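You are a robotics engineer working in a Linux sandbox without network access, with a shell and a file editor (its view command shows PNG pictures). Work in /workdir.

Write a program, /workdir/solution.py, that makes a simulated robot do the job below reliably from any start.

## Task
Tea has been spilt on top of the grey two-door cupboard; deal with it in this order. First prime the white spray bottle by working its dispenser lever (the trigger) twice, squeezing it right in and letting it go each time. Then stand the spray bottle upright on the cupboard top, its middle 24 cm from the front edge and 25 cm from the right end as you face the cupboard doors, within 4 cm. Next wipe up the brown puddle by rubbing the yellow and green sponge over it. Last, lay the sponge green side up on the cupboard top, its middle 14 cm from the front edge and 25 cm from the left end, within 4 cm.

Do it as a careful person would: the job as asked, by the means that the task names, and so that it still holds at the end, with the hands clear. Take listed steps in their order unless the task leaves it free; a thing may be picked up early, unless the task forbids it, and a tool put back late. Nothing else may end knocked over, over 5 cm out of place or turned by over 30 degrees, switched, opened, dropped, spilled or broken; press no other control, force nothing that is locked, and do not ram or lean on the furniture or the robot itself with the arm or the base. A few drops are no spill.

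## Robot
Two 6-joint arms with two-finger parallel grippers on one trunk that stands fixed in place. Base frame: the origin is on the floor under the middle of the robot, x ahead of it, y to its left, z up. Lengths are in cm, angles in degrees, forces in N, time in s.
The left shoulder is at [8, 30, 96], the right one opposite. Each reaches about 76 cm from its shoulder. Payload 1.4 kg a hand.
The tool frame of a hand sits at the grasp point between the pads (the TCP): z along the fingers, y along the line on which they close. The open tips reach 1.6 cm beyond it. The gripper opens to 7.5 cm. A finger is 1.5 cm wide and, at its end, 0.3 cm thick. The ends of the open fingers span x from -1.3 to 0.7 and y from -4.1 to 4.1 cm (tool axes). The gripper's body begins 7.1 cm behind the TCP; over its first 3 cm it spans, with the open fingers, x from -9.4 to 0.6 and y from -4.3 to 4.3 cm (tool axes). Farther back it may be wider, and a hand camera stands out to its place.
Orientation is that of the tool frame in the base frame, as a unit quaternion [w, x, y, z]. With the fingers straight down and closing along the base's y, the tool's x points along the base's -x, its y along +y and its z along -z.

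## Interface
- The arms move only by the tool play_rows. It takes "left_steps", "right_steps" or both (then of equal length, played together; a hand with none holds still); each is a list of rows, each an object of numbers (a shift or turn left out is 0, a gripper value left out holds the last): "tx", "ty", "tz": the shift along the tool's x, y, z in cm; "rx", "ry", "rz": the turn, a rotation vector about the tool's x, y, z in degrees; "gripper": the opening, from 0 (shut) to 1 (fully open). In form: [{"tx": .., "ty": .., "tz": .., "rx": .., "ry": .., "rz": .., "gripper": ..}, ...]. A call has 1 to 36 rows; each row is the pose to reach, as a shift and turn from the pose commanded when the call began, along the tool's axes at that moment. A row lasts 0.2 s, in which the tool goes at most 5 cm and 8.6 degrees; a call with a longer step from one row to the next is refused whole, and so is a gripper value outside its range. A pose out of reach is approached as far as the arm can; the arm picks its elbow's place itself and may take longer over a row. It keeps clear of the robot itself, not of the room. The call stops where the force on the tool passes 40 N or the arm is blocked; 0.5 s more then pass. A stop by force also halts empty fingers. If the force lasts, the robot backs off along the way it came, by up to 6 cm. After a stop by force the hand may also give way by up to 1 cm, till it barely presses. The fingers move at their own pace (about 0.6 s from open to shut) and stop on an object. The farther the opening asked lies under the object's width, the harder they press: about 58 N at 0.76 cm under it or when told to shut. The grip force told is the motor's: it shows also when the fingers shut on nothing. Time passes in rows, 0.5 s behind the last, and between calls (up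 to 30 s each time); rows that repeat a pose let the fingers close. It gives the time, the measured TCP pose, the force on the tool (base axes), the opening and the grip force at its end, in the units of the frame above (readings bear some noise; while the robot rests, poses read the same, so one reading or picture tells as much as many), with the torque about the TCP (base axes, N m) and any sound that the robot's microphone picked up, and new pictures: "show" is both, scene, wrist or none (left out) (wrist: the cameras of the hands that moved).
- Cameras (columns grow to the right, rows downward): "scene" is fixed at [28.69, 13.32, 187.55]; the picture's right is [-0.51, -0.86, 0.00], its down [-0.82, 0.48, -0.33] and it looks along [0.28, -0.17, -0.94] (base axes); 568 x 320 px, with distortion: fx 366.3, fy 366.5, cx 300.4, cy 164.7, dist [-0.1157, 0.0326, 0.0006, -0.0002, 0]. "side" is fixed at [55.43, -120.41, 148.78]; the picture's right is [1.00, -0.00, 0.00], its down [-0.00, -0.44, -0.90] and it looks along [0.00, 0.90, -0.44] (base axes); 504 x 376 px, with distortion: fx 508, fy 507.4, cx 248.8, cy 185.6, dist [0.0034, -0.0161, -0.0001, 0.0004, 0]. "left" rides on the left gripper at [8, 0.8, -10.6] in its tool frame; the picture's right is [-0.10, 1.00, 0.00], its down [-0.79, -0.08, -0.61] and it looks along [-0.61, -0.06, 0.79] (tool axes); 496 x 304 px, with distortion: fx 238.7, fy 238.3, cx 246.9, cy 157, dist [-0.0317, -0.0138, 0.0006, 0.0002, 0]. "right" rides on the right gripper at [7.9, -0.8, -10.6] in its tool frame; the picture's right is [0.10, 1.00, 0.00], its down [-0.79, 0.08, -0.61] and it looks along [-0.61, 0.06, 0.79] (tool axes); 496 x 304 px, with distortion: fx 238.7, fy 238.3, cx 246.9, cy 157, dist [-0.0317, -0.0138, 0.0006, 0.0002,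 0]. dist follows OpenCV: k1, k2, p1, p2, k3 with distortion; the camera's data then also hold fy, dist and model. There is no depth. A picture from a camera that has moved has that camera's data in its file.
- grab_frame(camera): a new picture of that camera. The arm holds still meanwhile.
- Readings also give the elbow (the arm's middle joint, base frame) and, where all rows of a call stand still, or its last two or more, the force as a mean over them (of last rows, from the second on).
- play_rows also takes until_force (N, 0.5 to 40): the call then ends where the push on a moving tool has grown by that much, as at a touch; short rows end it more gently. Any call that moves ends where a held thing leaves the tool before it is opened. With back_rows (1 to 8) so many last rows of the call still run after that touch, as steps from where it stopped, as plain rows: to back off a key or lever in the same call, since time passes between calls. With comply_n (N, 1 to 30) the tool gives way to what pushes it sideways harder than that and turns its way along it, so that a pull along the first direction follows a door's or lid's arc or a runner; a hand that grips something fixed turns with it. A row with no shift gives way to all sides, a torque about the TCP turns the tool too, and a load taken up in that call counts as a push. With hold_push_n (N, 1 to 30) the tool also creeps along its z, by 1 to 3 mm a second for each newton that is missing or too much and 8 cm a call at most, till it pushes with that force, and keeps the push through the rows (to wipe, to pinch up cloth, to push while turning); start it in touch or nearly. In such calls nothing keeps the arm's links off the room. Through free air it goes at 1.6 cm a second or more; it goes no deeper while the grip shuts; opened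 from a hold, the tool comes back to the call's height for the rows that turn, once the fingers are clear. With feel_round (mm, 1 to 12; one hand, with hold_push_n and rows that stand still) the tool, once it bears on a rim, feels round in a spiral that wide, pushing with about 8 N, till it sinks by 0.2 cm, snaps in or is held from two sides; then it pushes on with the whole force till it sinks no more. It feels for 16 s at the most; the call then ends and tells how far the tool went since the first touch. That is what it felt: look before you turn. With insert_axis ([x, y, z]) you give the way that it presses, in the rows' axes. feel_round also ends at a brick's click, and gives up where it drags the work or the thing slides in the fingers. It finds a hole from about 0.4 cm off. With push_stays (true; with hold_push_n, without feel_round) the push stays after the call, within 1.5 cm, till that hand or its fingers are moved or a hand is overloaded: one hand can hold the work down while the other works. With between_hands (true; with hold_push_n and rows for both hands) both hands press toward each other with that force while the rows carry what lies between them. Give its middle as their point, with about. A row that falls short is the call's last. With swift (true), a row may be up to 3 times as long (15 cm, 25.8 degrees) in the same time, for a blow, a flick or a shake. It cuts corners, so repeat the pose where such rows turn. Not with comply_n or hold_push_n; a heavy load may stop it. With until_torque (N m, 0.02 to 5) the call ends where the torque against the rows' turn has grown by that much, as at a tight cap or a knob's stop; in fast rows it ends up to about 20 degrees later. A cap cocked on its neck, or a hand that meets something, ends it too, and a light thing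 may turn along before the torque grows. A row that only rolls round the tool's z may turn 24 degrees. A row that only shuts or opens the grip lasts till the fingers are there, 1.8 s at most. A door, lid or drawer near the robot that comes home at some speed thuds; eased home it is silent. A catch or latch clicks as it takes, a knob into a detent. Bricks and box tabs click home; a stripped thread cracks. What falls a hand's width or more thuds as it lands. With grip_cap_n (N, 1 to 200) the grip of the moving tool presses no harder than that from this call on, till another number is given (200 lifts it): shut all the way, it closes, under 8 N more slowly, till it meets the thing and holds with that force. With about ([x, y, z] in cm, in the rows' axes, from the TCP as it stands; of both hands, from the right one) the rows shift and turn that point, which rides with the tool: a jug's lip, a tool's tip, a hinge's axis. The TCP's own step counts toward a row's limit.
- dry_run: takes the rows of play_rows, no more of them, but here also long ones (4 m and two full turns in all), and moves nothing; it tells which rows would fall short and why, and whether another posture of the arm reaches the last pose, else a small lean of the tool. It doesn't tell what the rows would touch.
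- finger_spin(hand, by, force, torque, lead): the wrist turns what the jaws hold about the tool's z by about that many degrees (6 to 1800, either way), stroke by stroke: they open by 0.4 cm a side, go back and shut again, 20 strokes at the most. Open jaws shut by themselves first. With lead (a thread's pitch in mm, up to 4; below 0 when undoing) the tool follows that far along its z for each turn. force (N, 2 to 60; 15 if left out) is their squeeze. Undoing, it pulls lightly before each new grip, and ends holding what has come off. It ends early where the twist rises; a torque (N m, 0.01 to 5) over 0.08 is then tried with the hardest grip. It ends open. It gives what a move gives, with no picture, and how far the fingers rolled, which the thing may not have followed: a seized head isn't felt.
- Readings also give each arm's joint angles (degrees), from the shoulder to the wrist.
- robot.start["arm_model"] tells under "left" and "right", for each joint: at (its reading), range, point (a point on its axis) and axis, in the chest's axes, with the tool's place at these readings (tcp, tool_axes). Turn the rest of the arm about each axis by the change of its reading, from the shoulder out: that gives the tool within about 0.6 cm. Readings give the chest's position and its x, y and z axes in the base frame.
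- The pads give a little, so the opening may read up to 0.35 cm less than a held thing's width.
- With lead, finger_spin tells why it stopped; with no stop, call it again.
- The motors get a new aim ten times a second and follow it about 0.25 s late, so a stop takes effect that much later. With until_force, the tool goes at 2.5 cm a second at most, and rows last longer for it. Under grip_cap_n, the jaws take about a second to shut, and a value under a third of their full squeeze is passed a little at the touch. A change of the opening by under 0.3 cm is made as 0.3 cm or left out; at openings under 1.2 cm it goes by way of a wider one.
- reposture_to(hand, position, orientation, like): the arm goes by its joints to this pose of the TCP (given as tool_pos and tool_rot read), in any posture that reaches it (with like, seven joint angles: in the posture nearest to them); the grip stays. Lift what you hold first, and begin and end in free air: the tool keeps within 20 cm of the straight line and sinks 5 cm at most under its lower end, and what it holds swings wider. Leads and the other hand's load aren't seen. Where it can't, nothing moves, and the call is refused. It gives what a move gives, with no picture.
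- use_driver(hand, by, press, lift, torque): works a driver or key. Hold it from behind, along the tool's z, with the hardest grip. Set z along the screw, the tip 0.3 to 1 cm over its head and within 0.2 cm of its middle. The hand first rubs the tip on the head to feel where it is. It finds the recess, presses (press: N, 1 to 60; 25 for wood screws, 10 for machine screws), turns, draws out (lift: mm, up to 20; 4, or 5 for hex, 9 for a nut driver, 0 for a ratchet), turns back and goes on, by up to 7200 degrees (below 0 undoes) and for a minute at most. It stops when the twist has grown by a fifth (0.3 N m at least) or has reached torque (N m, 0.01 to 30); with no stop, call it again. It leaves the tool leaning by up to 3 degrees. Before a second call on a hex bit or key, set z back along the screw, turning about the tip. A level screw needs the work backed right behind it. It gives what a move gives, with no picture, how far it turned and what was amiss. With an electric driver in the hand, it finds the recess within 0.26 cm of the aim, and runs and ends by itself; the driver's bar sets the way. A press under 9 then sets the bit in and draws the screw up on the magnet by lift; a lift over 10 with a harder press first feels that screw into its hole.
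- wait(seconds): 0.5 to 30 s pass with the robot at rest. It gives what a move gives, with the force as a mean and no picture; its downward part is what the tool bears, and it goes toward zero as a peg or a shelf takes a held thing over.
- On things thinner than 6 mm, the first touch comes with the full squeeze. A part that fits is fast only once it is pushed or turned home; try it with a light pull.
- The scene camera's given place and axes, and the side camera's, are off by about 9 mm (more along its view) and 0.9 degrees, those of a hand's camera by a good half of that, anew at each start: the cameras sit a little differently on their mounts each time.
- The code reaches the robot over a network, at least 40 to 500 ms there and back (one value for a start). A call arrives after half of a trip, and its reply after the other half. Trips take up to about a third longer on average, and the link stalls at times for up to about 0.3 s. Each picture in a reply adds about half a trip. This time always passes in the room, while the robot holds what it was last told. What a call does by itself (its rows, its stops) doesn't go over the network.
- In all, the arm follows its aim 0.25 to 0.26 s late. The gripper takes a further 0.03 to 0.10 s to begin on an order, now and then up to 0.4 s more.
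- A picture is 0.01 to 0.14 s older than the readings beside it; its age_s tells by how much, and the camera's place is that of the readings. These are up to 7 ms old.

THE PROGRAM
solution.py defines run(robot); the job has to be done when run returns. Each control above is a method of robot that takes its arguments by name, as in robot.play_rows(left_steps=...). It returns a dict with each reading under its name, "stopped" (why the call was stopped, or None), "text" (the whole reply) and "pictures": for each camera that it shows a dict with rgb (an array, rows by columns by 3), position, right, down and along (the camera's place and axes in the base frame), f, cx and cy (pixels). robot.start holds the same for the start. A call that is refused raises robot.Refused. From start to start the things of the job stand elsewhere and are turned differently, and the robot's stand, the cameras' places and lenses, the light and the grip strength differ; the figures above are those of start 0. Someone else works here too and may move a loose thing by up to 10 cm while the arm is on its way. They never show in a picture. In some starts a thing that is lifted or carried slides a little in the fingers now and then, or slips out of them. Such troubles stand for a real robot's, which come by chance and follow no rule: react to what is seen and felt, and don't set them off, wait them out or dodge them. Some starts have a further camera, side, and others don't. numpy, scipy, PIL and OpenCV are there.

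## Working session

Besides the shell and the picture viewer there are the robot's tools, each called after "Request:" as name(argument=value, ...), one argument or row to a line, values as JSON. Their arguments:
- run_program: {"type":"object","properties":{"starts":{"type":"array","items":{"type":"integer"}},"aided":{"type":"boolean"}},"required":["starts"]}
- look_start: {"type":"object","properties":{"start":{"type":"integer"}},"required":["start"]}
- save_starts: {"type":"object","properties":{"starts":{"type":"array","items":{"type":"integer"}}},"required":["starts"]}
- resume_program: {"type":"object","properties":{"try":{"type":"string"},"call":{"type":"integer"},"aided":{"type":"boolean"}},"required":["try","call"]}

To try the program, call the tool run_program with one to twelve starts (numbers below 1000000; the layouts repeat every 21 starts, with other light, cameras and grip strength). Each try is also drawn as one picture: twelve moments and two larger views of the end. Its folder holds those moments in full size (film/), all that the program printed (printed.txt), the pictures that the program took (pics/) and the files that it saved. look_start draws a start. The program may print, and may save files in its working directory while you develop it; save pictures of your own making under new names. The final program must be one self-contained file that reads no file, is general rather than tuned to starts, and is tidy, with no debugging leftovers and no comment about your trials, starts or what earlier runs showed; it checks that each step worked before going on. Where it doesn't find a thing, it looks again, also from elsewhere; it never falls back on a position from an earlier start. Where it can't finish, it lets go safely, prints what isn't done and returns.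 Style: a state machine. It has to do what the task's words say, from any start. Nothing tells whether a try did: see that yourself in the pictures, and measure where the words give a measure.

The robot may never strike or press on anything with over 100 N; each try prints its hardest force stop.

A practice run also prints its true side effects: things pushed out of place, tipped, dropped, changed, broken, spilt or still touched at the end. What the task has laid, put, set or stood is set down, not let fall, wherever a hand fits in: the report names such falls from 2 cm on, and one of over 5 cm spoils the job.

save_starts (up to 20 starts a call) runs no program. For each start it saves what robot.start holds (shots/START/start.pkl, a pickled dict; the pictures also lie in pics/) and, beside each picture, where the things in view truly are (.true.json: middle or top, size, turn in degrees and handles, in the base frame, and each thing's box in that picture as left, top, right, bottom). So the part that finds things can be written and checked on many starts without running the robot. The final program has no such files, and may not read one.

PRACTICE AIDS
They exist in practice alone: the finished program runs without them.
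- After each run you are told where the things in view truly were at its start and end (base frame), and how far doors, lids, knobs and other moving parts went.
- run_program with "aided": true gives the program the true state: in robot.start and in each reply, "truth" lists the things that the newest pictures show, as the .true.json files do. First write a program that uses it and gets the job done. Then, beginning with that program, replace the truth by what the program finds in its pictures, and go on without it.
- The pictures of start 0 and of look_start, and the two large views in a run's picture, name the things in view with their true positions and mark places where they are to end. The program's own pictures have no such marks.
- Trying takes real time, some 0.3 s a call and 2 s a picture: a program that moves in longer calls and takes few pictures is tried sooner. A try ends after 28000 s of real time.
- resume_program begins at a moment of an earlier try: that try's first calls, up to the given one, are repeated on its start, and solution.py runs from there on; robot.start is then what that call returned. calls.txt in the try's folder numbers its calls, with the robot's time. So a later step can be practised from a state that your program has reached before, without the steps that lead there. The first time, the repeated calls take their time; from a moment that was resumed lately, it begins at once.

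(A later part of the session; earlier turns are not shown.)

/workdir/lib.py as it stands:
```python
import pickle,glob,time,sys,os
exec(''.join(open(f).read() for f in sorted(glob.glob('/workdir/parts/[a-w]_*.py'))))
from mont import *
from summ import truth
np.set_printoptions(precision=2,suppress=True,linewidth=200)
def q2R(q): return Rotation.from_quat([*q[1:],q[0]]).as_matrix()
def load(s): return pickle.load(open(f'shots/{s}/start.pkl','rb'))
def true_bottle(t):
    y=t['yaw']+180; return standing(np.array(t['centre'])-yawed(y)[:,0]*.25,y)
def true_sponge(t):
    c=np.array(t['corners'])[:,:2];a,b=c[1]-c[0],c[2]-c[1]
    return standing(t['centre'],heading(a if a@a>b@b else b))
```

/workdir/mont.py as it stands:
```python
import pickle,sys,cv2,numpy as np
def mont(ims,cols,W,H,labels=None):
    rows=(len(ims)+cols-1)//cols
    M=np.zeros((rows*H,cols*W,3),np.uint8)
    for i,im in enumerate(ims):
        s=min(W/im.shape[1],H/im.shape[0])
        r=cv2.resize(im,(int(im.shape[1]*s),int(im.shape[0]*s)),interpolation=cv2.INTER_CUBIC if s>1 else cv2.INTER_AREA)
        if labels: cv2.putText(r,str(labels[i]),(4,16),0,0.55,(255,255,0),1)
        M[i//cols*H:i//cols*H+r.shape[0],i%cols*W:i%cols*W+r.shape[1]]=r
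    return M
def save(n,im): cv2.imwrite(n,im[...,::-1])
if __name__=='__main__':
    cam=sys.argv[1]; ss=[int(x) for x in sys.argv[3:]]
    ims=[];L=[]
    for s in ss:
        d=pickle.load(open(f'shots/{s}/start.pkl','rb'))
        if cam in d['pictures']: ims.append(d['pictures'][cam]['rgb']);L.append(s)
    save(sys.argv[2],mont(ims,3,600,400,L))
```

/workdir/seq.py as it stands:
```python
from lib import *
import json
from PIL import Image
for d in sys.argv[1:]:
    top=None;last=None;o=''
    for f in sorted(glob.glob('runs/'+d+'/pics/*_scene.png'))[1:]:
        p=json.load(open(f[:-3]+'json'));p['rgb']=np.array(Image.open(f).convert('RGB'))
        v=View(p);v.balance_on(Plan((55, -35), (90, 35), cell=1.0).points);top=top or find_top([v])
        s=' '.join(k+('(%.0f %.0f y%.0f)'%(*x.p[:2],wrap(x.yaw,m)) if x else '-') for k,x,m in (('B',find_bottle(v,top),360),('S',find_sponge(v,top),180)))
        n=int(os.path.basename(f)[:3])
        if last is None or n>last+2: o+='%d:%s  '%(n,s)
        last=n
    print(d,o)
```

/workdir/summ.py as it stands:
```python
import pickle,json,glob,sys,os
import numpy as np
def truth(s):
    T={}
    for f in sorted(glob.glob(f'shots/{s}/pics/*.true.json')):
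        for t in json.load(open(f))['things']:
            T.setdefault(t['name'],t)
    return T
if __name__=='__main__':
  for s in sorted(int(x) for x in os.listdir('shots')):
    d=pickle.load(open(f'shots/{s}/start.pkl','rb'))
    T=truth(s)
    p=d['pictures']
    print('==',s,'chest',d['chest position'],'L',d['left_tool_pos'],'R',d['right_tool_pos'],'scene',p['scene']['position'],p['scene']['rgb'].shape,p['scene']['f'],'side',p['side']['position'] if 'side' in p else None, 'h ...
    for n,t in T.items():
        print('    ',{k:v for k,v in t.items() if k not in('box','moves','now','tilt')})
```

View /workdir/runs/026_start31416/film.png

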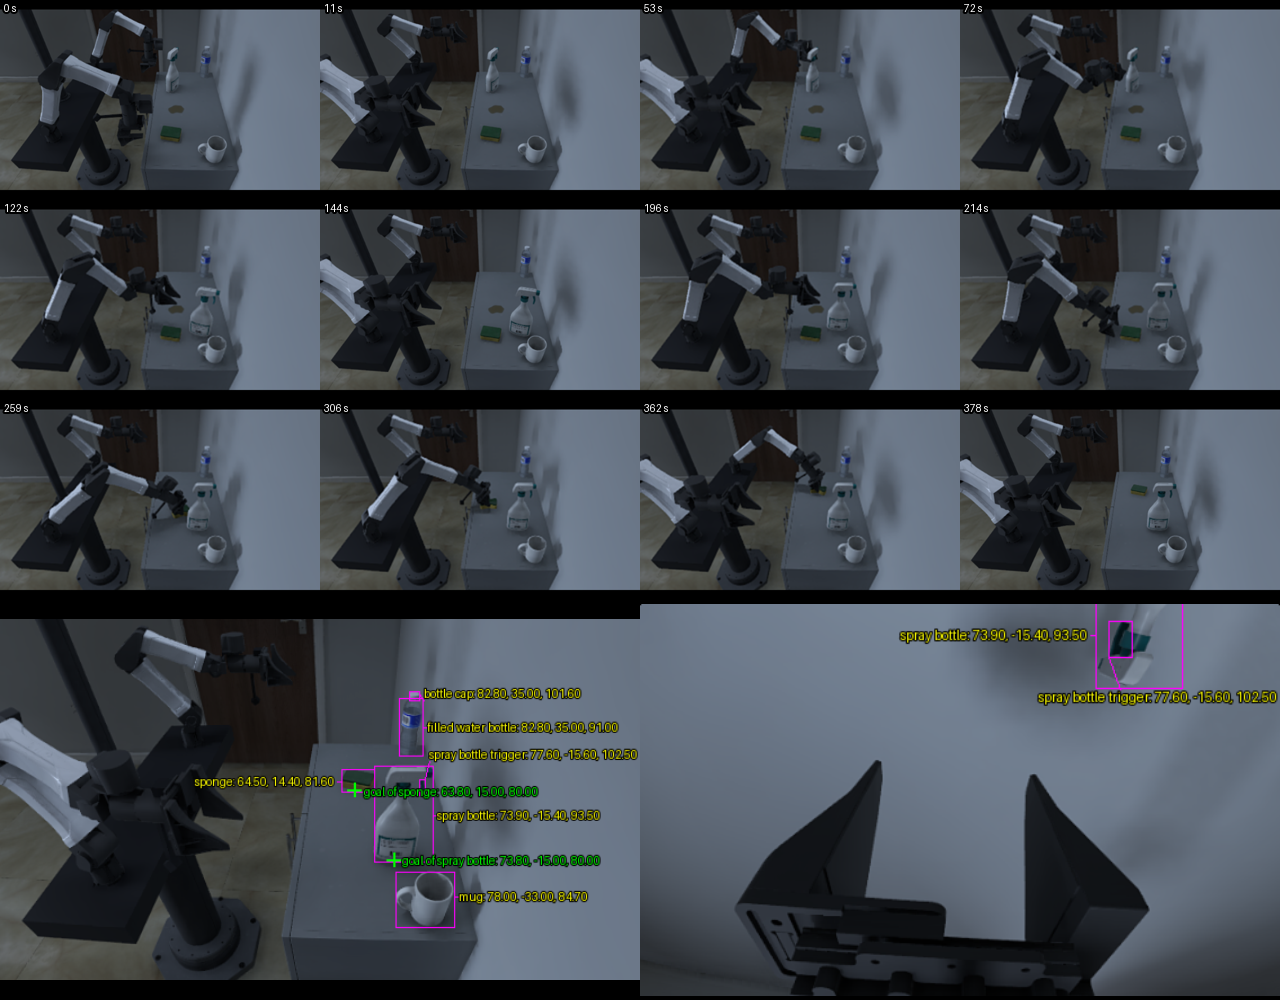

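View /workdir/runs/026_start999331/film.png

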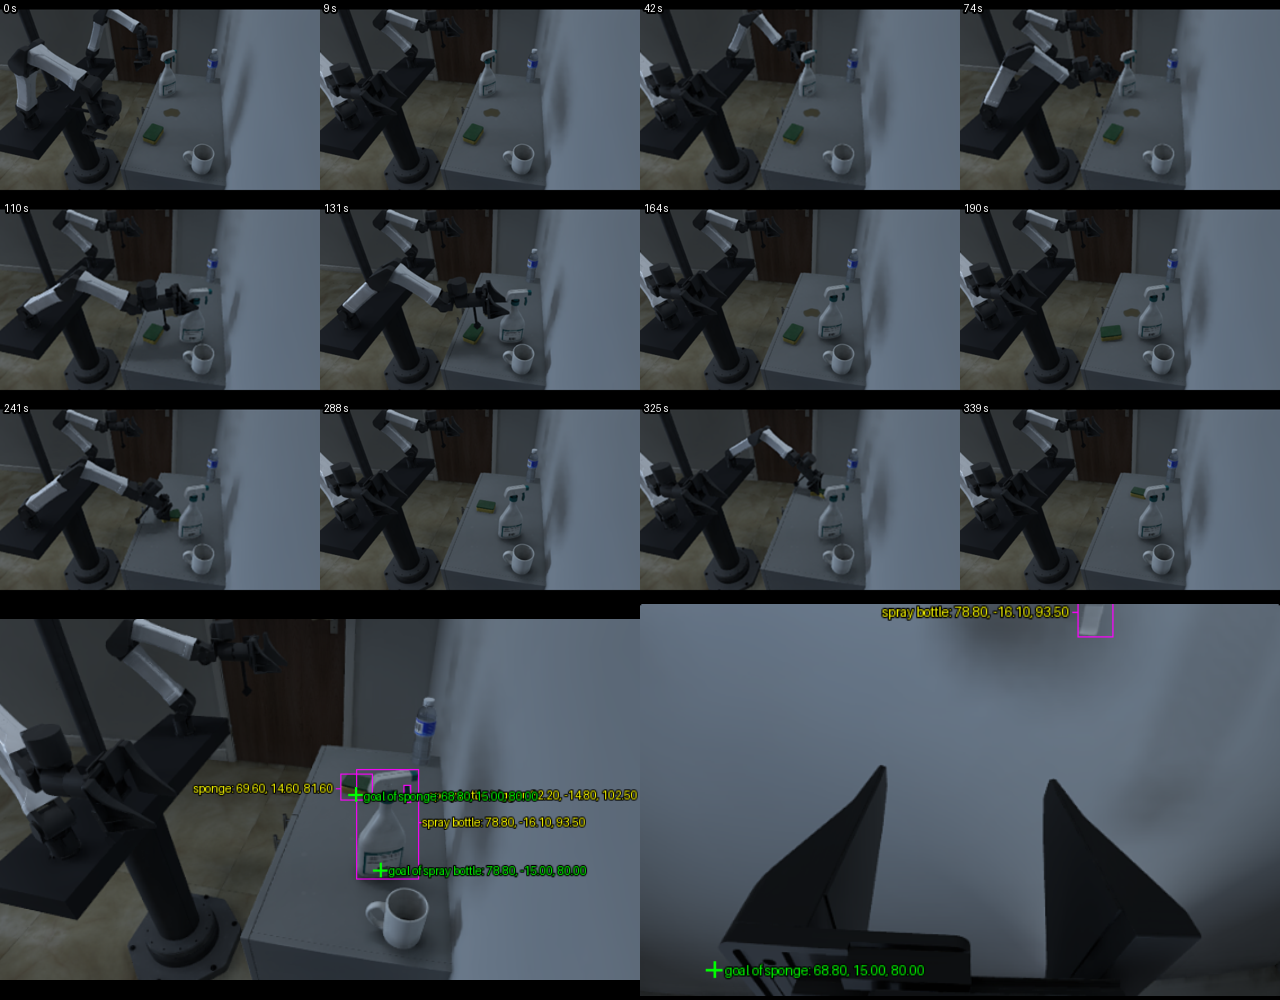

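View /workdir/runs/026_start4242/film.png

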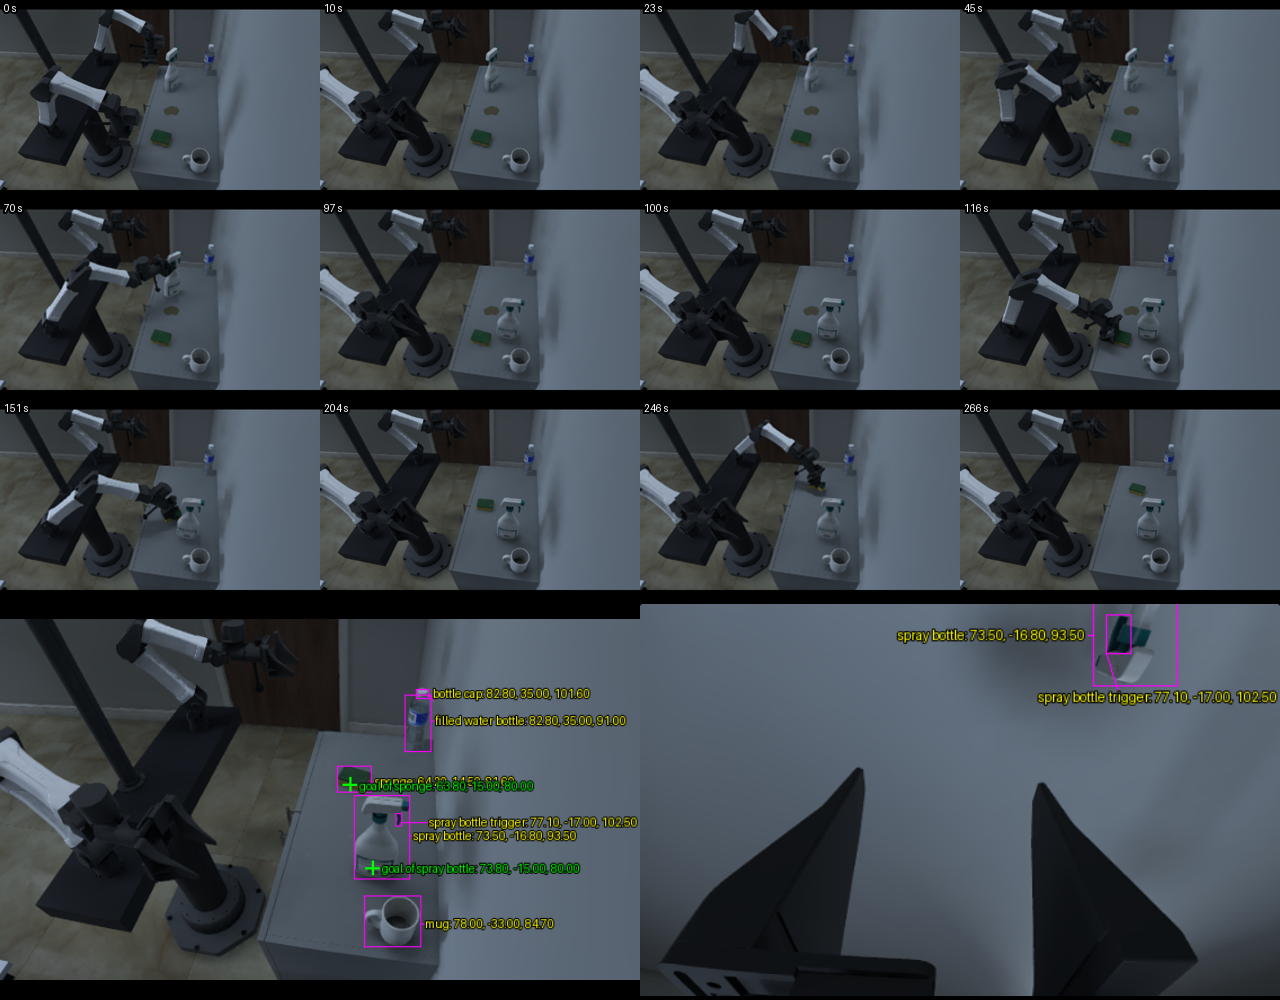

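View /workdir/runs/026_start203/film.png

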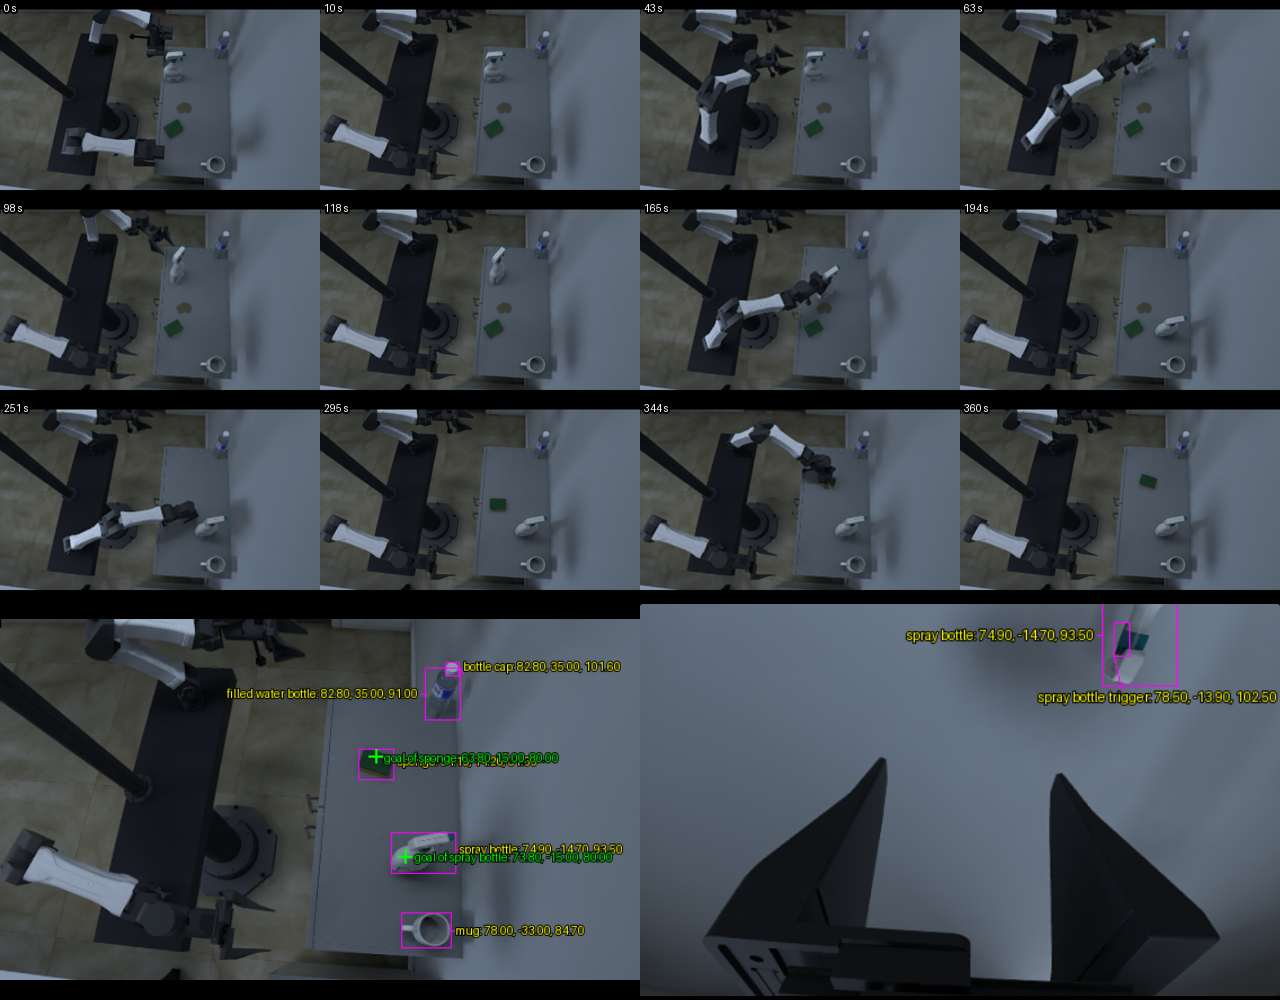

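```bash
cd /workdir && python seq.py 026_start41 026_start31416 026_start999331 026_start141421; cmp solution.py final_025.py && echo same; sed -n '/def pick_up/,/def rub/p' parts/h_hands.py
```

```text
026_start41 6:B(58 16 y112) S(58 -27 y-90)  36:B(58 16 y113) S(58 -27 y-90)  57:B(58 16 y114) S(58 -27 y-90)  79:B(56 13 y130) S(58 -27 y-90)  96:B(56 13 y132) S(58 -27 y-90)  120:B(61 6 y165) S(58 -27 y-90)  137:B(61 6 y163) S(58 -27 y-90)  157:B(61 5 y162) S(58 -27 y-90)  175:B(61 5 y162) S(58 -27 y-90)  204:B(80 -15 y90) S(58 -27 y-90)  223:B(80 -15 y90) S(62 -29 y17)  238:B(80 -15 y90) S(62 -28 y19)  294:B(80 -15 y90) S(62 3 y1)  309:B(80 -15 y91) S-  332:B(80 -15 y90) S(69 14 y-14)  
026_start31416 6:B(60 23 y58) S(60 -19 y-10)  24:B(60 23 y56) S(60 -19 y-10)  52:B(60 23 y55) S(60 -19 y-10)  74:B(60 23 y61) S(60 -19 y-10)  110:B(75 -16 y-14) S(60 -19 y-10)  125:B(75 -16 y-14) S(60 -19 y-10)  146:B(75 -16 y-14) S(60 -19 y-10)  171:B(74 -12 y-2) S(60 -19 y-10)  198:B(74 -12 y-2) S(61 -19 y-8)  251:B(74 -12 y-3) S(58 4 y2)  272:B(74 -12 y-3) S(59 4 y2)  296:B(74 -12 y-3) S(65 18 y-16)  
026_start999331 6:B(61 19 y40) S(61 -19 y75)  29:B(61 19 y38) S(61 -19 y75)  63:B(61 19 y37) S(61 -19 y75)  81:B(61 19 y39) S(61 -19 y75)  117:B(79 -17 y8) S(61 -19 y75)  133:B(79 -17 y9) S(61 -19 y75)  159:B(78 -14 y16) S(61 -19 y75)  180:B(78 -14 y10) S(60 -18 y19)  194:B(78 -14 y17) S(60 -18 y20)  249:B(78 -14 y16) S(64 3 y-5)  268:B(78 -14 y16) S(64 3 y-2)  292:B(78 -14 y10) S(68 18 y-9)  
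026_start141421 6:B(60 11 y-107) S(62 -21 y-79)  42:B(60 11 y-102) S(62 -21 y-79)  60:B(60 11 y-103) S(62 -21 y-79)  97:B(75 -20 y-176) S(62 -21 y-79)  122:B(75 -20 y-176) S(53 -22 y-84)  137:B(75 -20 y-176) S(57 -23 y25)  152:B(75 -20 y-176) S-  209:B(75 -20 y-176) S(59 -1 y0)  229:B(75 -20 y-176) S-  254:B(75 -20 y-176) S(66 10 y-17)  
same
    def pick_up(self, thing, hold):
        arm = self.arms[hold.hand]
        place = self.approach(thing, hold)
        self.scene.survey(PAD if thing is SPRAY else SPRAY)
        if thing.opening < FULL_OPENING:
            arm.grip(thing.opening)
        self.step(arm, place @ hold.tool)
        arm.grip(thing.closing)
        self.thing, self.hold = thing, replace(hold, tool=thing.resting(place).inverse() @ arm.pose)
        self.rim = self.rim_in_hand()
        self.check_grip()
        raised, load = arm.pose.shifted(CARRY_HEIGHT * UP), hold.weight / 2
        while load < 16:
            arm.move(raised, speed=5.0, load=load)
            missing = raised.p[2] - arm.pose.p[2]
            if missing < 0.8:
                self.check_seat()
                return
            load += missing / RISE_PER_NEWTON
        raise Setback(f"the {thing.name} does not lift")

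    def check_grip(self):
        least, most = self.thing.held_widths
        if not least < self.arm.width < most or self.arm.squeeze < 3:
            raise Setback(f"the {self.thing.name} is not in the fingers")

    def rim_in_hand(self):
        tool = self.hold.tool
        return rim_height(self.arm.look(), self.thing.band, self.arm.pose @ tool.inverse(),
                          yawed(heading(tool.R[:, 2])) @ self.thing.rim)

    def check_seat(self):
        """Makes sure that the lifted thing still sits in the fingers as it was taken."""
        self.check_grip()
        rim = self.rim_in_hand()
        if None not in (rim, self.rim) and abs(rim - self.rim) > MOST_SLIDE:
            self.hold = replace(self.hold, tool=self.hold.tool.shifted((self.rim - rim) * UP))
            raise Setback(f"the {self.thing.name} has slid in the fingers")

    def carry(self, place):
        """Carries the held thing to just above a place, in stages that keep its height."""
        arm, obstacles = self.arm, self.scene.obstacles(self.thing)
        skin = np.vstack([HAND_SKIN, self.hold.tool.inverse().apply(self.thing.skin)])
        end = (place @ self.hold.tool).shifted(CARRY_HEIGHT * UP)
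        start = arm.pose.shifted((end.p - arm.pose.p) * UP)
        for corner in obstacles.way(arm.hand, start, end, skin, 4.0, self.scene.top):
            stages = math.ceil(travel_time(start, corner, 8.0))
            for stage in range(stages):
                arm.move(start.blend(corner, (stage + 1) / stages), speed=8.0, fine=True)
                self.check_seat()
            start = corner
        arm.settle(end, 1.0, 2)

    def put_down(self):
        """Lowers the held thing where it is till the top bears it, lets go and parks."""
        arm, thing, tool = self.arm, self.thing, self.hold.tool
        self.thing = self.hold = None
        if arm.squeeze > 1 and arm.width > 1:
            rest = thing.resting(arm.pose @ tool.inverse()) @ tool
            arm.move(rest.shifted(-UP), speed=2.5, fine=True)
            arm.move(rest, speed=2.5, load=-1.5)
            arm.move(arm.pose, load=0.0)
            self.scene.note(thing, arm.pose @ tool.inverse())
            arm.grip(arm.width + 0.6)
        else:
            self.scene.note(thing, None)
        arm.grip(thing.opening)
        if thing is PAD and thing in self.scene.places:
            self.draw_off(arm, self.scene.places[PAD])
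        self.park(arm)

    def draw_off(self, arm, place):
        """Lifts the open fingers off the sponge, which may cling to one that still touches it."""
        for _ in range(4):
            place = PAD.at_hand(arm.look(), place) or place
            aside = yawed(heading(arm.pose.R[:, 2]))[:, 1]
            centred = arm.pose.shifted(aside * ((place.apply(PAD.pivot) - arm.pose.p) @ aside))
            arm.move(centred, speed=2.5, load=0.0)
            arm.move(centred.shifted((place.p - centred.p + 6.5) * UP), speed=4.0)
            lying = PAD.at_hand(arm.look(), place)
            if lying and lying.p[2] < place.p[2] + 0.8:
                return
            arm.move(centred, speed=4.0, load=-1.0)

    def choose_hold(self, thing, uses):
        """The best of the useful holds; where none is in reach, the thing is first moved."""
        for _ in range(4):
            place, obstacles = self.locate(thing), self.scene.obstacles(thing)
            _, hold = best_hold(uses, place, obstacles)
            if hold:
                return hold
            if thing is PAD and not best_hold(dict.fromkeys(PAD.holds, 0.0), place, obstacles)[1]:
                self.nudge_sponge()
            else:
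                self.set_aside(thing, [(best_hold(uses, spot, obstacles)[0], spot)
                                       for spot in self.scene.free_places(thing)])
        raise Setback(f"the {thing.name} does not come within reach")

    def nudge_sponge(self):
        """Swings a sponge that lies crosswise round with the shut fingertips."""
        nudge, angle = best_nudge(self.scene.places[PAD], self.scene.top, self.scene.obstacles(PAD))
        arm = self.arms[nudge.hand]
        place = self.approach(PAD, nudge)
        start = place @ nudge.tool
        arm.grip(0.0)
        self.step(arm, start.shifted(4 * UP))
        self.step(arm, start)
        arm.move(*[Pose((place @ swing(nudge, turn)).apply(nudge.tool.p * [1, 0.75, 1]), start.R)
                   for turn in np.linspace(0, angle, 5)], speed=4.0, fine=True)
        arm.move(arm.pose.shifted(5 * UP + 0.2 * (start.p - arm.pose.p)), speed=6.0)
        self.park(arm)

    def set_aside(self, thing, spots):
        """Moves a thing to the best of some (cost, place) pairs."""
        place, obstacles = self.scene.places[thing], self.scene.obstacles(thing)
        takes = {hold: strain(hold, place, obstacles) for hold in thing.holds}
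        options = []
        for cost, spot in spots:
            if cost < math.inf:
                effort, hold = best_hold(takes, spot, obstacles)
                options.append((cost + effort + gap(spot.p, place.p) / 10, (hold, spot)))
        _, choice = cheapest(options)
        if choice is None:
            raise Setback(f"the {thing.name} is out of reach")
        self.pick_up(thing, choice[0])
        self.carry(choice[1])
        self.put_down()

    def deliver(self, thing, goal):
        """Brings a thing to a goal, by way of the other hand if need be."""
        obstacles = self.scene.obstacles(thing)
        ends = [(short + 8 / obstacles.room(place.apply(thing.skin)), place)
                for short, yaw in itertools.product((0.0, 1.2), range(0, 360, 15))
                for place in [standing(goal() - [short, 0, 0], yaw)]]
        endings = {hold: cheapest((cost + strain(hold, end, obstacles), end) for cost, end in ends)
                   for hold in thing.holds + [self.hold] if hold}
        uses = {hold: endings[hold][0] for hold in thing.holds}
        planned_goal, hold = goal(), self.hold
        if hold and endings[hold][1] is None:
            _, spot = cheapest((effort + best_hold(uses, spot, obstacles)[0], spot)
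                               for place in self.scene.free_places(thing)
                               for spot in (place, standing(place.p, place.yaw + 180))
                               if (effort := strain(hold, spot, obstacles)) < math.inf)
            if spot:
                self.carry(spot)
            self.put_down()
        if self.hold is None:
            hold = self.choose_hold(thing, uses)
            self.pick_up(thing, hold)
        self.carry(endings[hold][1].shifted(goal() - planned_goal))
        self.put_down()

    def rub(self, stain):
```

```bash
cd /workdir && python - <<'E'
from lib import *
from PIL import Image
def sheet(d,lo,hi,out,cols=6):
    fs=[f for f in sorted(glob.glob('runs/%s/pics/*.png'%d)) if any(a<=int(os.path.basename(f)[:3])<=b for a,b in zip(lo,hi))]
    save(out,mont([np.array(Image.open(f).convert('RGB')) for f in fs],cols,248,152,[os.path.basename(f)[:-4] for f in fs]))
sheet('026_start141421',[97],[124],'v/a.png')
sheet('026_start41',[70,110,149],[79,120,157],'v/b.png')
E
```

```text
(no output)
```

View /workdir/v/a.png

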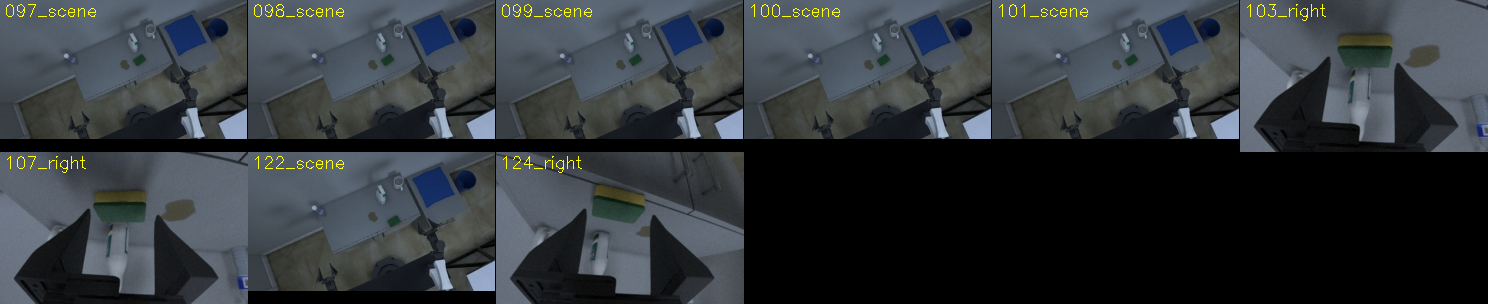

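View /workdir/v/b.png

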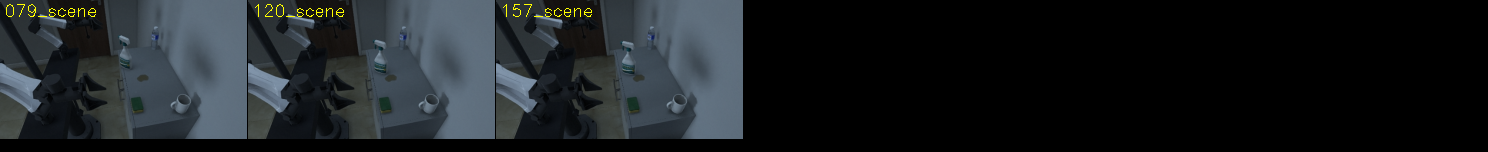

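```bash
cd /workdir && ls runs/026_start141421 runs/026_start141421/film; sed -n '78,125p' runs/026_start141421/calls.txt | tr '\n' ';'; echo; ls runs/026_start41/pics | grep png | sed -n '1,80p' | tr '\n' ' '; echo; cat runs/026_start141421/pics/107_right.json; echo; sed -n '/def approach/,/def pick_up/p' parts/h_hands.py; sed -n '/^# Shut fingertips/,/^class/p' parts/f_plan.py; cat dev.py b.sh
```

```text
runs/026_start141421:
calls.txt
film
film.png
pics
printed.txt
solution.py

runs/026_start141421/film:
00_0s.png
01_12s.png
02_48s.png
03_67s.png
04_99s.png
05_117s.png
06_141s.png
07_187s.png
08_260s.png
09_307s.png
10_350s.png
11_351s.png
78 114.0 s play_rows;79 115.4 s play_rows;80 115.7 s grab_frame;81 116.3 s grab_frame;82 117.0 s grab_frame;83 117.5 s grab_frame;84 118.0 s grab_frame;85 121.5 s play_rows;86 121.7 s grab_frame;87 123.5 s play_rows;88 125.1 s play_rows;89 125.4 s grab_frame;90 127.3 s play_rows;91 130.8 s play_rows;92 132.4 s play_rows;93 134.0 s play_rows;94 135.8 s play_rows;95 137.4 s play_rows;96 141.2 s play_rows;97 143.4 s play_rows;98 146.2 s play_rows;99 149.0 s play_rows;100 150.9 s play_rows;101 151.2 s grab_frame;102 154.7 s play_rows;103 155.0 s grab_frame;104 156.8 s play_rows;105 157.1 s grab_frame;106 158.9 s play_rows;107 161.1 s play_rows;108 162.9 s play_rows;109 166.8 s play_rows;110 168.9 s play_rows;111 171.7 s play_rows;112 174.5 s play_rows;113 176.3 s play_rows;114 176.6 s grab_frame;115 180.2 s play_rows;116 180.5 s grab_frame;117 182.4 s play_rows;118 182.6 s grab_frame;119 185.1 s play_rows;120 185.4 s grab_frame;121 187.2 s play_rows;122 187.5 s grab_frame;123 189.3 s play_rows;124 189.6 s grab_frame;125 191.6 s play_rows;
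000_left.png 000_right.png 000_scene.png 000_side.png 002_left.png 005_right.png 006_scene.png 007_scene.png 008_scene.png 009_scene.png 010_scene.png 012_left.png 014_left.png 017_left.png 019_left.png 022_left.png 024_left.png 036_scene.png 037_scene.png 038_scene.png 040_right.png 043_right.png 046_right.png 049_right.png 052_right.png 056_right.png 057_scene.png 061_right.png 067_right.png 079_scene.png 080_scene.png 081_scene.png 083_right.png 086_right.png 088_right.png 090_right.png 093_right.png 095_right.png 096_scene.png 100_right.png 106_right.png 109_right.png 120_scene.png 121_scene.png 122_scene.png 124_right.png 128_right.png 131_right.png 133_right.png 136_right.png 137_scene.png 141_right.png 146_right.png 157_scene.png 158_scene.png 159_scene.png 161_right.png 164_right.png 168_right.png 170_right.png 172_right.png 174_right.png 175_scene.png 179_right.png 185_right.png 187_right.png 189_right.png 191_right.png 193_right.png 204_scene.png 205_scene.png 206_scene.png 207_scene.png 208_scene.png 210_right.png 212_right.png 223_scene.png 225_right.png 227_right.png 229_right.png 
{"position": [40.25, -20.46, 94.81], "right": [-0.0797, 0.996, -0.0389], "down": [0.4033, 0.0679, 0.9125], "along": [0.9116, 0.057, -0.4072], "f": 238.7, "cx": 246.9, "cy": 157.0, "fy": 238.3, "dist": [-0.0317, -0.0138, 0.0006, 0.0002, 0], "model": "radial", "age_s": 0.048}
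    def approach(self, thing, hold):
        """Brings the open hand through a hold's stations; gives the thing's place as it sees it."""
        arm, expected = self.arms[hold.hand], self.scene.places[thing]
        stations = [station for station in hold.stations if hold.stops_at(station, expected)]
        self.travel(arm, expected @ stations[0])
        self.engaged.add(arm)
        place = self.sight(arm, thing, expected, 5.5)
        for station in stations:
            if hold.stops_at(station, place):
                self.step(arm, place @ station)
                place = self.line_up(thing, hold, place, station)
            if station in hold.way_in and not thing.alike(place, expected, 3.0):
                raise Setback(f"the {thing.name} may have been moved")
        self.scene.align(thing)
        return place

    def pick_up(self, thing, hold):
# Shut fingertips beside one end of the sponge, to swing it about its other end.
NUDGES = [replace(hold, tool=hold.tool.shifted(spot))
          for azimuth, pitch in itertools.product(range(0, 360, 20), (47, 41))
          for hold in holds((0, 0, 2.6), azimuth, 0, SPONGE_STATIONS[:1], pitch,
                            dislike=(47 - pitch) / 6)
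          for spot in block((-3.0, 3.0), (-5.6, 5.6), (0,))]


def swing(nudge, angle):
    """How the sponge moves, in its own frame, when a nudge turns it through an angle."""
    end, side, _ = np.sign(nudge.tool.p)
    pivot, R = np.array([-5.0 * end, 0.0, 0.0]), yawed(-angle * end * side)
    return Pose(pivot - R @ pivot, R)


@dataclass(eq=False)
class Thing:

# ---- dev wrapper
import pickle as _pk, traceback as _tb
np.set_printoptions(precision=2,suppress=True,linewidth=200)
_LOG=[]
def dbg(*a):
    with open('log.txt','a') as f: print(*a,file=f)
class _Spy:
    def __init__(s,r): s.r=r; s.start=r.start; s.Refused=r.Refused; s.n=0; s.T={}; s.last=r.start; s.note(r.start)
    def note(s,out):
        for t in out.get('truth') or []: s.T[t['name']]=t
    def __getattr__(s,name):
        def call(**kw):
            s.n+=1
            try: out=getattr(s.r,name)(**kw)
            except s.r.Refused as e: dbg('  #%d REFUSED'%s.n,name,e); raise
            s.note(out)
            if name=='grab_frame':
                c=kw['camera']; p=dict(out['pictures'][c]); p['rgb']=cv2.imencode('.png',p['rgb'])[1]
                _LOG.append(dict(n=s.n,cam=c,pic=p,read={k:v for k,v in s.last.items() if k not in('pictures','truth','arm_model')},truth=out.get('truth')))
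                dbg('  #%d pic %s'%(s.n,c))
            elif 'left_tool_pos' in out:
                s.last=out
                for h in ('left','right'):
                    if h+'_steps' in kw or kw.get('hand')==h:
                        q=out[h+'_tool_rot'];R=Rotation.from_quat([*q[1:],q[0]]).as_matrix()
                        dbg('  #%d t%.1f %s n%d'%(s.n,out['time_s'],h[0].upper(),len(kw.get(h+'_steps',[]))),out[h+'_tool_pos'],'az%.0f p%.0f'%(heading(R[:,2]),-np.degrees(np.arcsin(R[2,2]))),'F',out[h+'_wrist_force'],'w',out[h+'_width'],out[h+'_finger_force'],{k:v for k,v in kw.items() if 'steps' not in k} or '',out['stopped'] or '',
                            {k:v for k,v in out.items() if not k.startswith(('left','right','chest','stopped')) and k not in('text','pictures','truth','stopped','time_s')} or '')
            return out
        return call
_run=run
def run(robot):
    global SPY
    SPY=_Spy(robot)
    try: _run(SPY)
    except Exception: dbg(_tb.format_exc()); raise
    finally: _pk.dump(_LOG,open('log.pkl','wb'))
def tB():
    t=SPY.T['spray bottle'];y=t['yaw']+180; return standing(np.array(t['centre'])-yawed(y)[:,0]*.25,y)
def tS():
    t=SPY.T['sponge'];c=np.array(t['corners'])[:,:2];a,b=c[1]-c[0],c[2]-c[1]
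    return standing(t['centre'],heading(a if a@a>b@b else b))
def _P(p): return 'None' if p is None else '(%.1f %.1f %.1f y%.0f)'%(*p.p,p.yaw)
def _T():
    o=''
    if 'spray bottle' in SPY.T: t=SPY.T['spray bottle']; o+=' trueB(%.1f %.1f foot%.1f y%.0f t%.0f)'%(*t['centre'][:2],t['foot_top_z'][0],wrap(t['yaw']+180),t['tilt'])
    if 'sponge' in SPY.T: t=SPY.T['sponge']; o+=' trueS(%.1f %.1f %.1f top%.1f y%.0f)'%(*t['centre'],t['top_z'],wrap(tS().yaw,180))
    return o
def _wrap(c,n,pre=None,post=None):
    f=getattr(c,n)
    def g(*a,**k):
        if pre: dbg(pre(*a,**k))
        r=f(*a,**k)
        if post: dbg(post(r,*a))
        return r
    setattr(c,n,g)
for _s in list(State):
    if hasattr(Job,_s.name.lower()): _wrap(Job,_s.name.lower(),lambda j,n=_s.name:'== '+n)
_wrap(Setback,'__init__',lambda e,m:'!! '+str(m))
_wrap(Scene,'survey',None,lambda r,s,t:'survey %s %s shift %s top %s'%(t.name,_P(s.sightings.get(t)),s.shift[:2],s.top.place(20,40)[:2])+_T())
_wrap(Scene,'note',lambda s,t,p:'near %s %s'%(t.name,_P(p and Pose(p.apply(t.pivot)-t.pivot,p.R)))+_T())
_wrap(Scene,'tea',None,lambda r,*a:'tea '+' '.join('%.1f@%.1f,%.1f'%(len(p)/16,*p.mean(0)[:2]) for p in r[:6]))
_wrap(Arm,'calibrate',None,lambda r,a:'cal %s %s'%(r,a.mount_shift))
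def _H(h,t,o):
    T=h.scene.places[t]@o.tool
    return 'approach %s %s psi%.0f az%.0f pitch%.0f lean%.0f slack%.1f'%(t.name,o.hand,heading(o.tool.R[:,2]),heading(T.R[:,2]),-np.degrees(np.arcsin(T.R[2,2])),np.degrees(np.arcsin(T.R[2,1])),slack(o.hand,T,o.weight))
_wrap(Hands,'approach',_H)
_wrap(Hands,'carry',lambda h,p:'carry to %s load %.1f'%(_P(p),h.arm.load))
_acc=accepted
def accepted(m,q):
    b=best(m)
    if not b or b[0].quality<max(q,0.95*(q>.5)): dbg('   quality',b and round(b[0].quality,2),b and _P(b[0].pose))
    return _acc(m,q)
_play=Arm.play
def _pl(a,commands,opening=None):
    q0=joints_for(a.hand,a.pose);c0=joints_for(a.hand,a.command);l0=a.load
    r=_play(a,commands,opening)
    _LOG.append(dict(n=SPY.n,cam=None,hand=a.hand,q0=q0,q1=joints_for(a.hand,a.pose),c=np.array([c0]+[joints_for(a.hand,c) for c in commands]),load=l0,ok=r,sq=a.squeeze,j=a.reading[a.hand+'_joint angles']))
    return r
Arm.play=_pl
_cg=Hands.rim_in_hand
def _cg2(h):
    r=_cg(h)
    if SPY.T:
        P=h.arm.pose;A=yawed(heading(P.R[:,2]));t=SPY.T[h.thing.name]
        dbg('HELD',(np.array(t['centre'])-P.p)@A,'yaw%.0f tilt%s'%(wrap((tB() if h.thing is SPRAY else tS()).yaw-heading(P.R[:,2]),h.thing.symmetry),t.get('tilt')),t.get('foot_top_z') or t.get('top_z'),'w',h.arm.width)
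    return r
Hands.rim_in_hand=_cg2
_wrap(Hands,'rim_in_hand',None,lambda r,h:'rim %s'%(r and round(r,2)))
_sah=PAD.at_hand
def _sah2(v,e):
    r=_sah(v,e)
    if _DO: dbg('draw',_P(r),_T())
    return r
PAD.at_hand=_sah2;_DO=[]
_wrap(Hands,'draw_off',lambda *a:_DO.append(1) or 'draw_off',lambda *a:_DO.clear() or 'drawn')
cat parts/[a-w]_*.py dev.py > solution.py; python -c "import solution"; rm -rf __pycache__
```

View /workdir/runs/026_start141421/film.png

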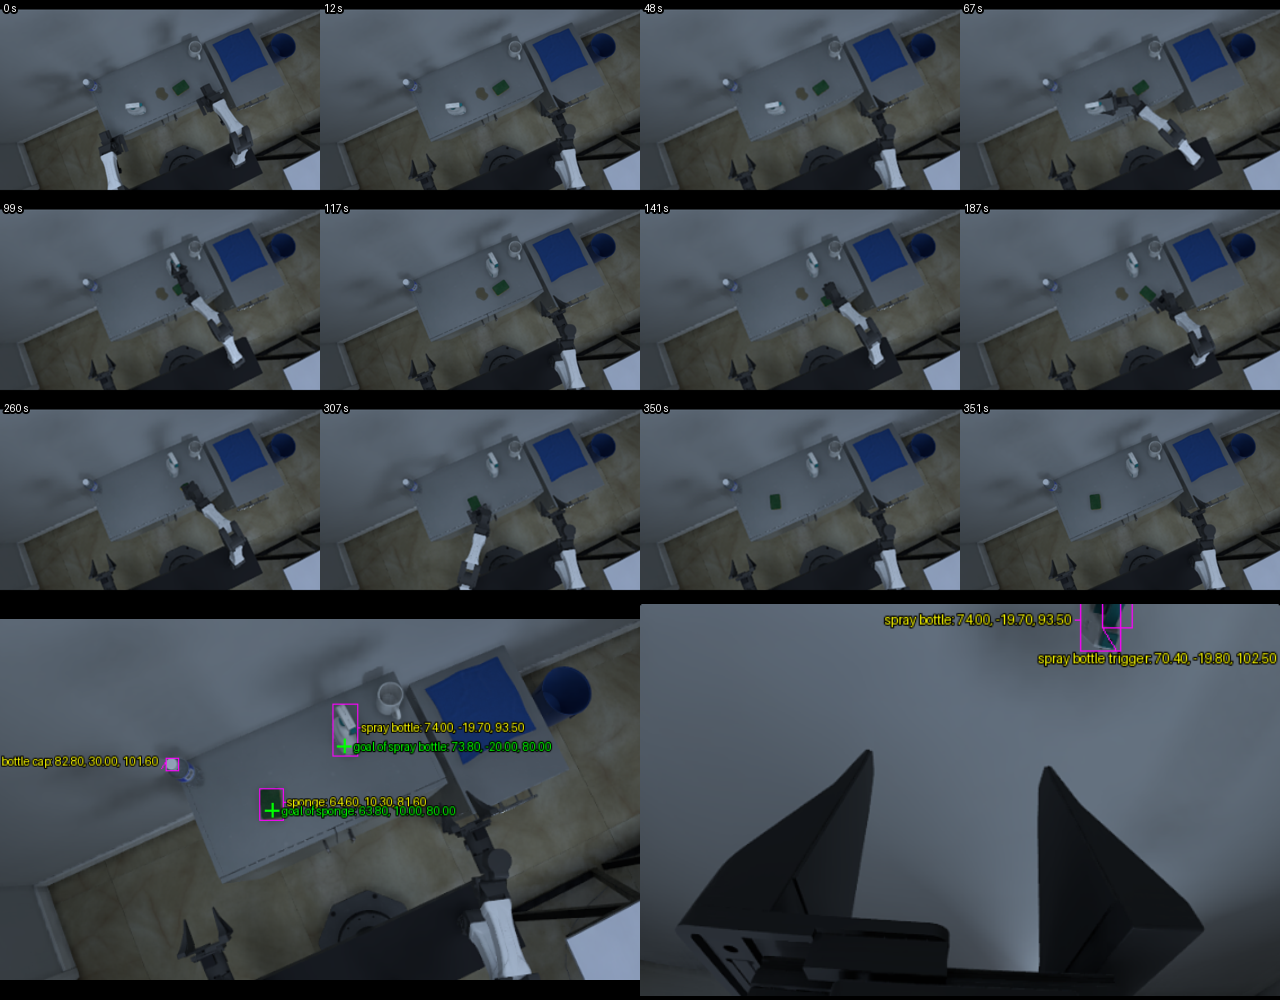

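```bash
cd /workdir && cat > solution.py <<'E'
def run(robot):
    print(robot.start.get("right_tool_pos"), robot.start.get("right_width"))
    for cam in ("scene", "side"):
        for t in robot.grab_frame(camera=cam).get("truth") or []:
            if t["name"] == "sponge":
                print(cam, t["centre"], t.get("top_z"), t.get("corners"))
E
```

```text
(no output)
```

Request:
resume_program(
  try="026_start141421",
  call=91,
  aided=true,
)

```text
start 141421: the program ran to its end; ended at 132 s after 2 calls; force stops 0; side effects: sponge was laid on the spill, not wiped over it; picture: runs/027_start141421/film.png
truly, at the start (base frame, cm): spray bottle trigger middle [57.9, 7.4, 102.5], turned to -0.0 degrees (shut 0.0, open 20.0); spray bottle middle [59.0, 10.9, 93.5], turned 72.0 degrees; supply cupboard top top [69.8, -5.0, 80.0], turned -90.0 degrees; sponge middle [61.1, -19.8, 81.6]; mug middle [78.0, -38.0, 84.7], turned 180.0 degrees; filled water bottle middle [82.8, 30.0, 91.0], turned -180.0 degrees
truly, at the end (base frame, cm): spray bottle trigger middle [70.4, -19.8, 102.5], turned to -0.0 degrees (shut 0.0, open 20.0); spray bottle middle [74.0, -19.7, 93.5], turned 3.0 degrees; supply cupboard top top [69.8, -5.0, 80.0], turned -90.0 degrees; sponge middle [61.1, -19.8, 81.6]; mug middle [78.0, -38.0, 84.7], turned 180.0 degrees; bottle cap middle [82.8, 30.0, 101.6], turned 180.0 degrees
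truly, parts that move: spray bottle trigger turns from 0 (shut) to 20 (open) degrees: -0 at the start, -0 to 20 on the way, -0 at the end
[67.23, -21.6, 86.87] 0.0
scene [61.1, -19.8, 81.6] 83.2 [[59.0, -24.8, 82.9], [64.9, -23.6, 80.3], [63.2, -14.8, 80.3], [57.3, -16.0, 81.7]]
side [61.1, -19.8, 81.6] 83.2 [[59.0, -24.8, 82.9], [64.9, -23.6, 80.3], [63.2, -14.8, 80.3], [57.3, -16.0, 81.7]]
```

Request:
resume_program(
  try="026_start141421",
  call=95,
  aided=true,
)

```text
start 141421: the program ran to its end; ended at 138 s after 2 calls; force stops 0; side effects: sponge is still touched; sponge was laid on the spill, not wiped over it; picture: runs/028_start141421/film.png
truly, at the start (base frame, cm): spray bottle trigger middle [57.9, 7.4, 102.5], turned to -0.0 degrees (shut 0.0, open 20.0); spray bottle middle [59.0, 10.9, 93.5], turned 72.0 degrees; supply cupboard top top [69.8, -5.0, 80.0], turned -90.0 degrees; sponge middle [61.1, -19.8, 81.6]; mug middle [78.0, -38.0, 84.7], turned 180.0 degrees; filled water bottle middle [82.8, 30.0, 91.0], turned -180.0 degrees
truly, at the end (base frame, cm): spray bottle trigger middle [70.4, -19.8, 102.5], turned to -0.0 degrees (shut 0.0, open 20.0); spray bottle middle [74.0, -19.7, 93.5], turned 3.0 degrees; supply cupboard top top [69.8, -5.0, 80.0], turned -90.0 degrees; sponge middle [61.1, -19.8, 81.6]; mug middle [78.0, -38.0, 84.7], turned 180.0 degrees; right supply cupboard door middle [48.7, -24.9, 44.1], turned to 0.0 degrees (shut 0.0, open 108.0); bottle cap middle [82.8, 30.0, 101.6], turned 180.0 degrees
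truly, parts that move: spray bottle trigger turns from 0 (shut) to 20 (open) degrees: -0 at the start, -0 to -0 on the way, -0 at the end; right supply cupboard door turns from 0 (shut) to 108 (open) degrees: 0 at the start, 0 to 0 on the way, 0 at the end
[66.81, -21.7, 81.98] 0.0
scene [61.1, -19.8, 81.6] 83.2 [[59.0, -24.8, 82.9], [64.9, -23.6, 80.3], [63.2, -14.8, 80.3], [57.3, -16.0, 82.9]]
side [61.1, -19.8, 81.6] 83.2 [[59.0, -24.8, 82.9], [64.9, -23.6, 80.3], [63.2, -14.8, 80.3], [57.3, -16.0, 82.9]]
```

Request:
resume_program(
  try="026_start141421",
  call=96,
  aided=true,
)

```text
start 141421: the program ran to its end; ended at 142 s after 2 calls; force stops 0; side effects: sponge is still touched; sponge was laid on the spill, not wiped over it; picture: runs/029_start141421/film.png
truly, at the start (base frame, cm): spray bottle trigger middle [57.9, 7.4, 102.5], turned to -0.0 degrees (shut 0.0, open 20.0); spray bottle middle [59.0, 10.9, 93.5], turned 72.0 degrees; supply cupboard top top [69.8, -5.0, 80.0], turned -90.0 degrees; sponge middle [61.1, -19.8, 81.6]; mug middle [78.0, -38.0, 84.7], turned 180.0 degrees; filled water bottle middle [82.8, 30.0, 91.0], turned -180.0 degrees
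truly, at the end (base frame, cm): spray bottle trigger middle [70.4, -19.8, 102.5], turned to -0.0 degrees (shut 0.0, open 20.0); spray bottle middle [74.0, -19.7, 93.5], turned 3.0 degrees; supply cupboard top top [69.8, -5.0, 80.0], turned -90.0 degrees; sponge middle [52.1, -21.5, 81.6]; mug middle [78.0, -38.0, 84.7], turned 180.0 degrees; right supply cupboard door middle [48.7, -24.9, 44.1], turned to 0.0 degrees (shut 0.0, open 108.0); bottle cap middle [82.8, 30.0, 101.6], turned 180.0 degrees
truly, parts that move: spray bottle trigger turns from 0 (shut) to 20 (open) degrees: -0 at the start, -0 to -0 on the way, -0 at the end; right supply cupboard door turns from 0 (shut) to 108 (open) degrees: 0 at the start, 0 to 0 on the way, 0 at the end
[57.66, -23.27, 81.77] 0.0
scene [52.1, -21.5, 81.6] 83.2 [[49.6, -26.3, 80.3], [55.6, -25.6, 80.3], [54.6, -16.7, 80.3], [48.6, -17.4, 82.9]]
side [52.1, -21.5, 81.6] 83.2 [[49.6, -26.3, 80.3], [55.6, -25.6, 80.3], [54.6, -16.7, 80.3], [48.6, -17.4, 82.9]]
```

```bash
cd /workdir && cp final_025.py solution.py && cmp solution.py runs/026_start41/solution.py && echo restored; sed -n '/^def best_nudge/,/^$/p' parts/f_plan.py
```

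```text
restored
def best_nudge(place, top, obstacles):
    """The nudge and angle that leave the sponge lengthwise before a hand, well on the top."""
    def cost(nudge, angle):
        end = place @ swing(nudge, angle)
        if top.inset(end.p) < min(5.0, top.inset(place.p)):
            return math.inf
        askew = wrap(end.yaw - heading(end.p - shoulder(nudge.hand)), 180)
        return (strain(nudge, place, obstacles) + 8 / obstacles.room(end.apply(SPONGE_SKIN))
                + (askew / 30) ** 2 + ((gap(end.p, shoulder(nudge.hand)) - 52) / 5) ** 2)
```

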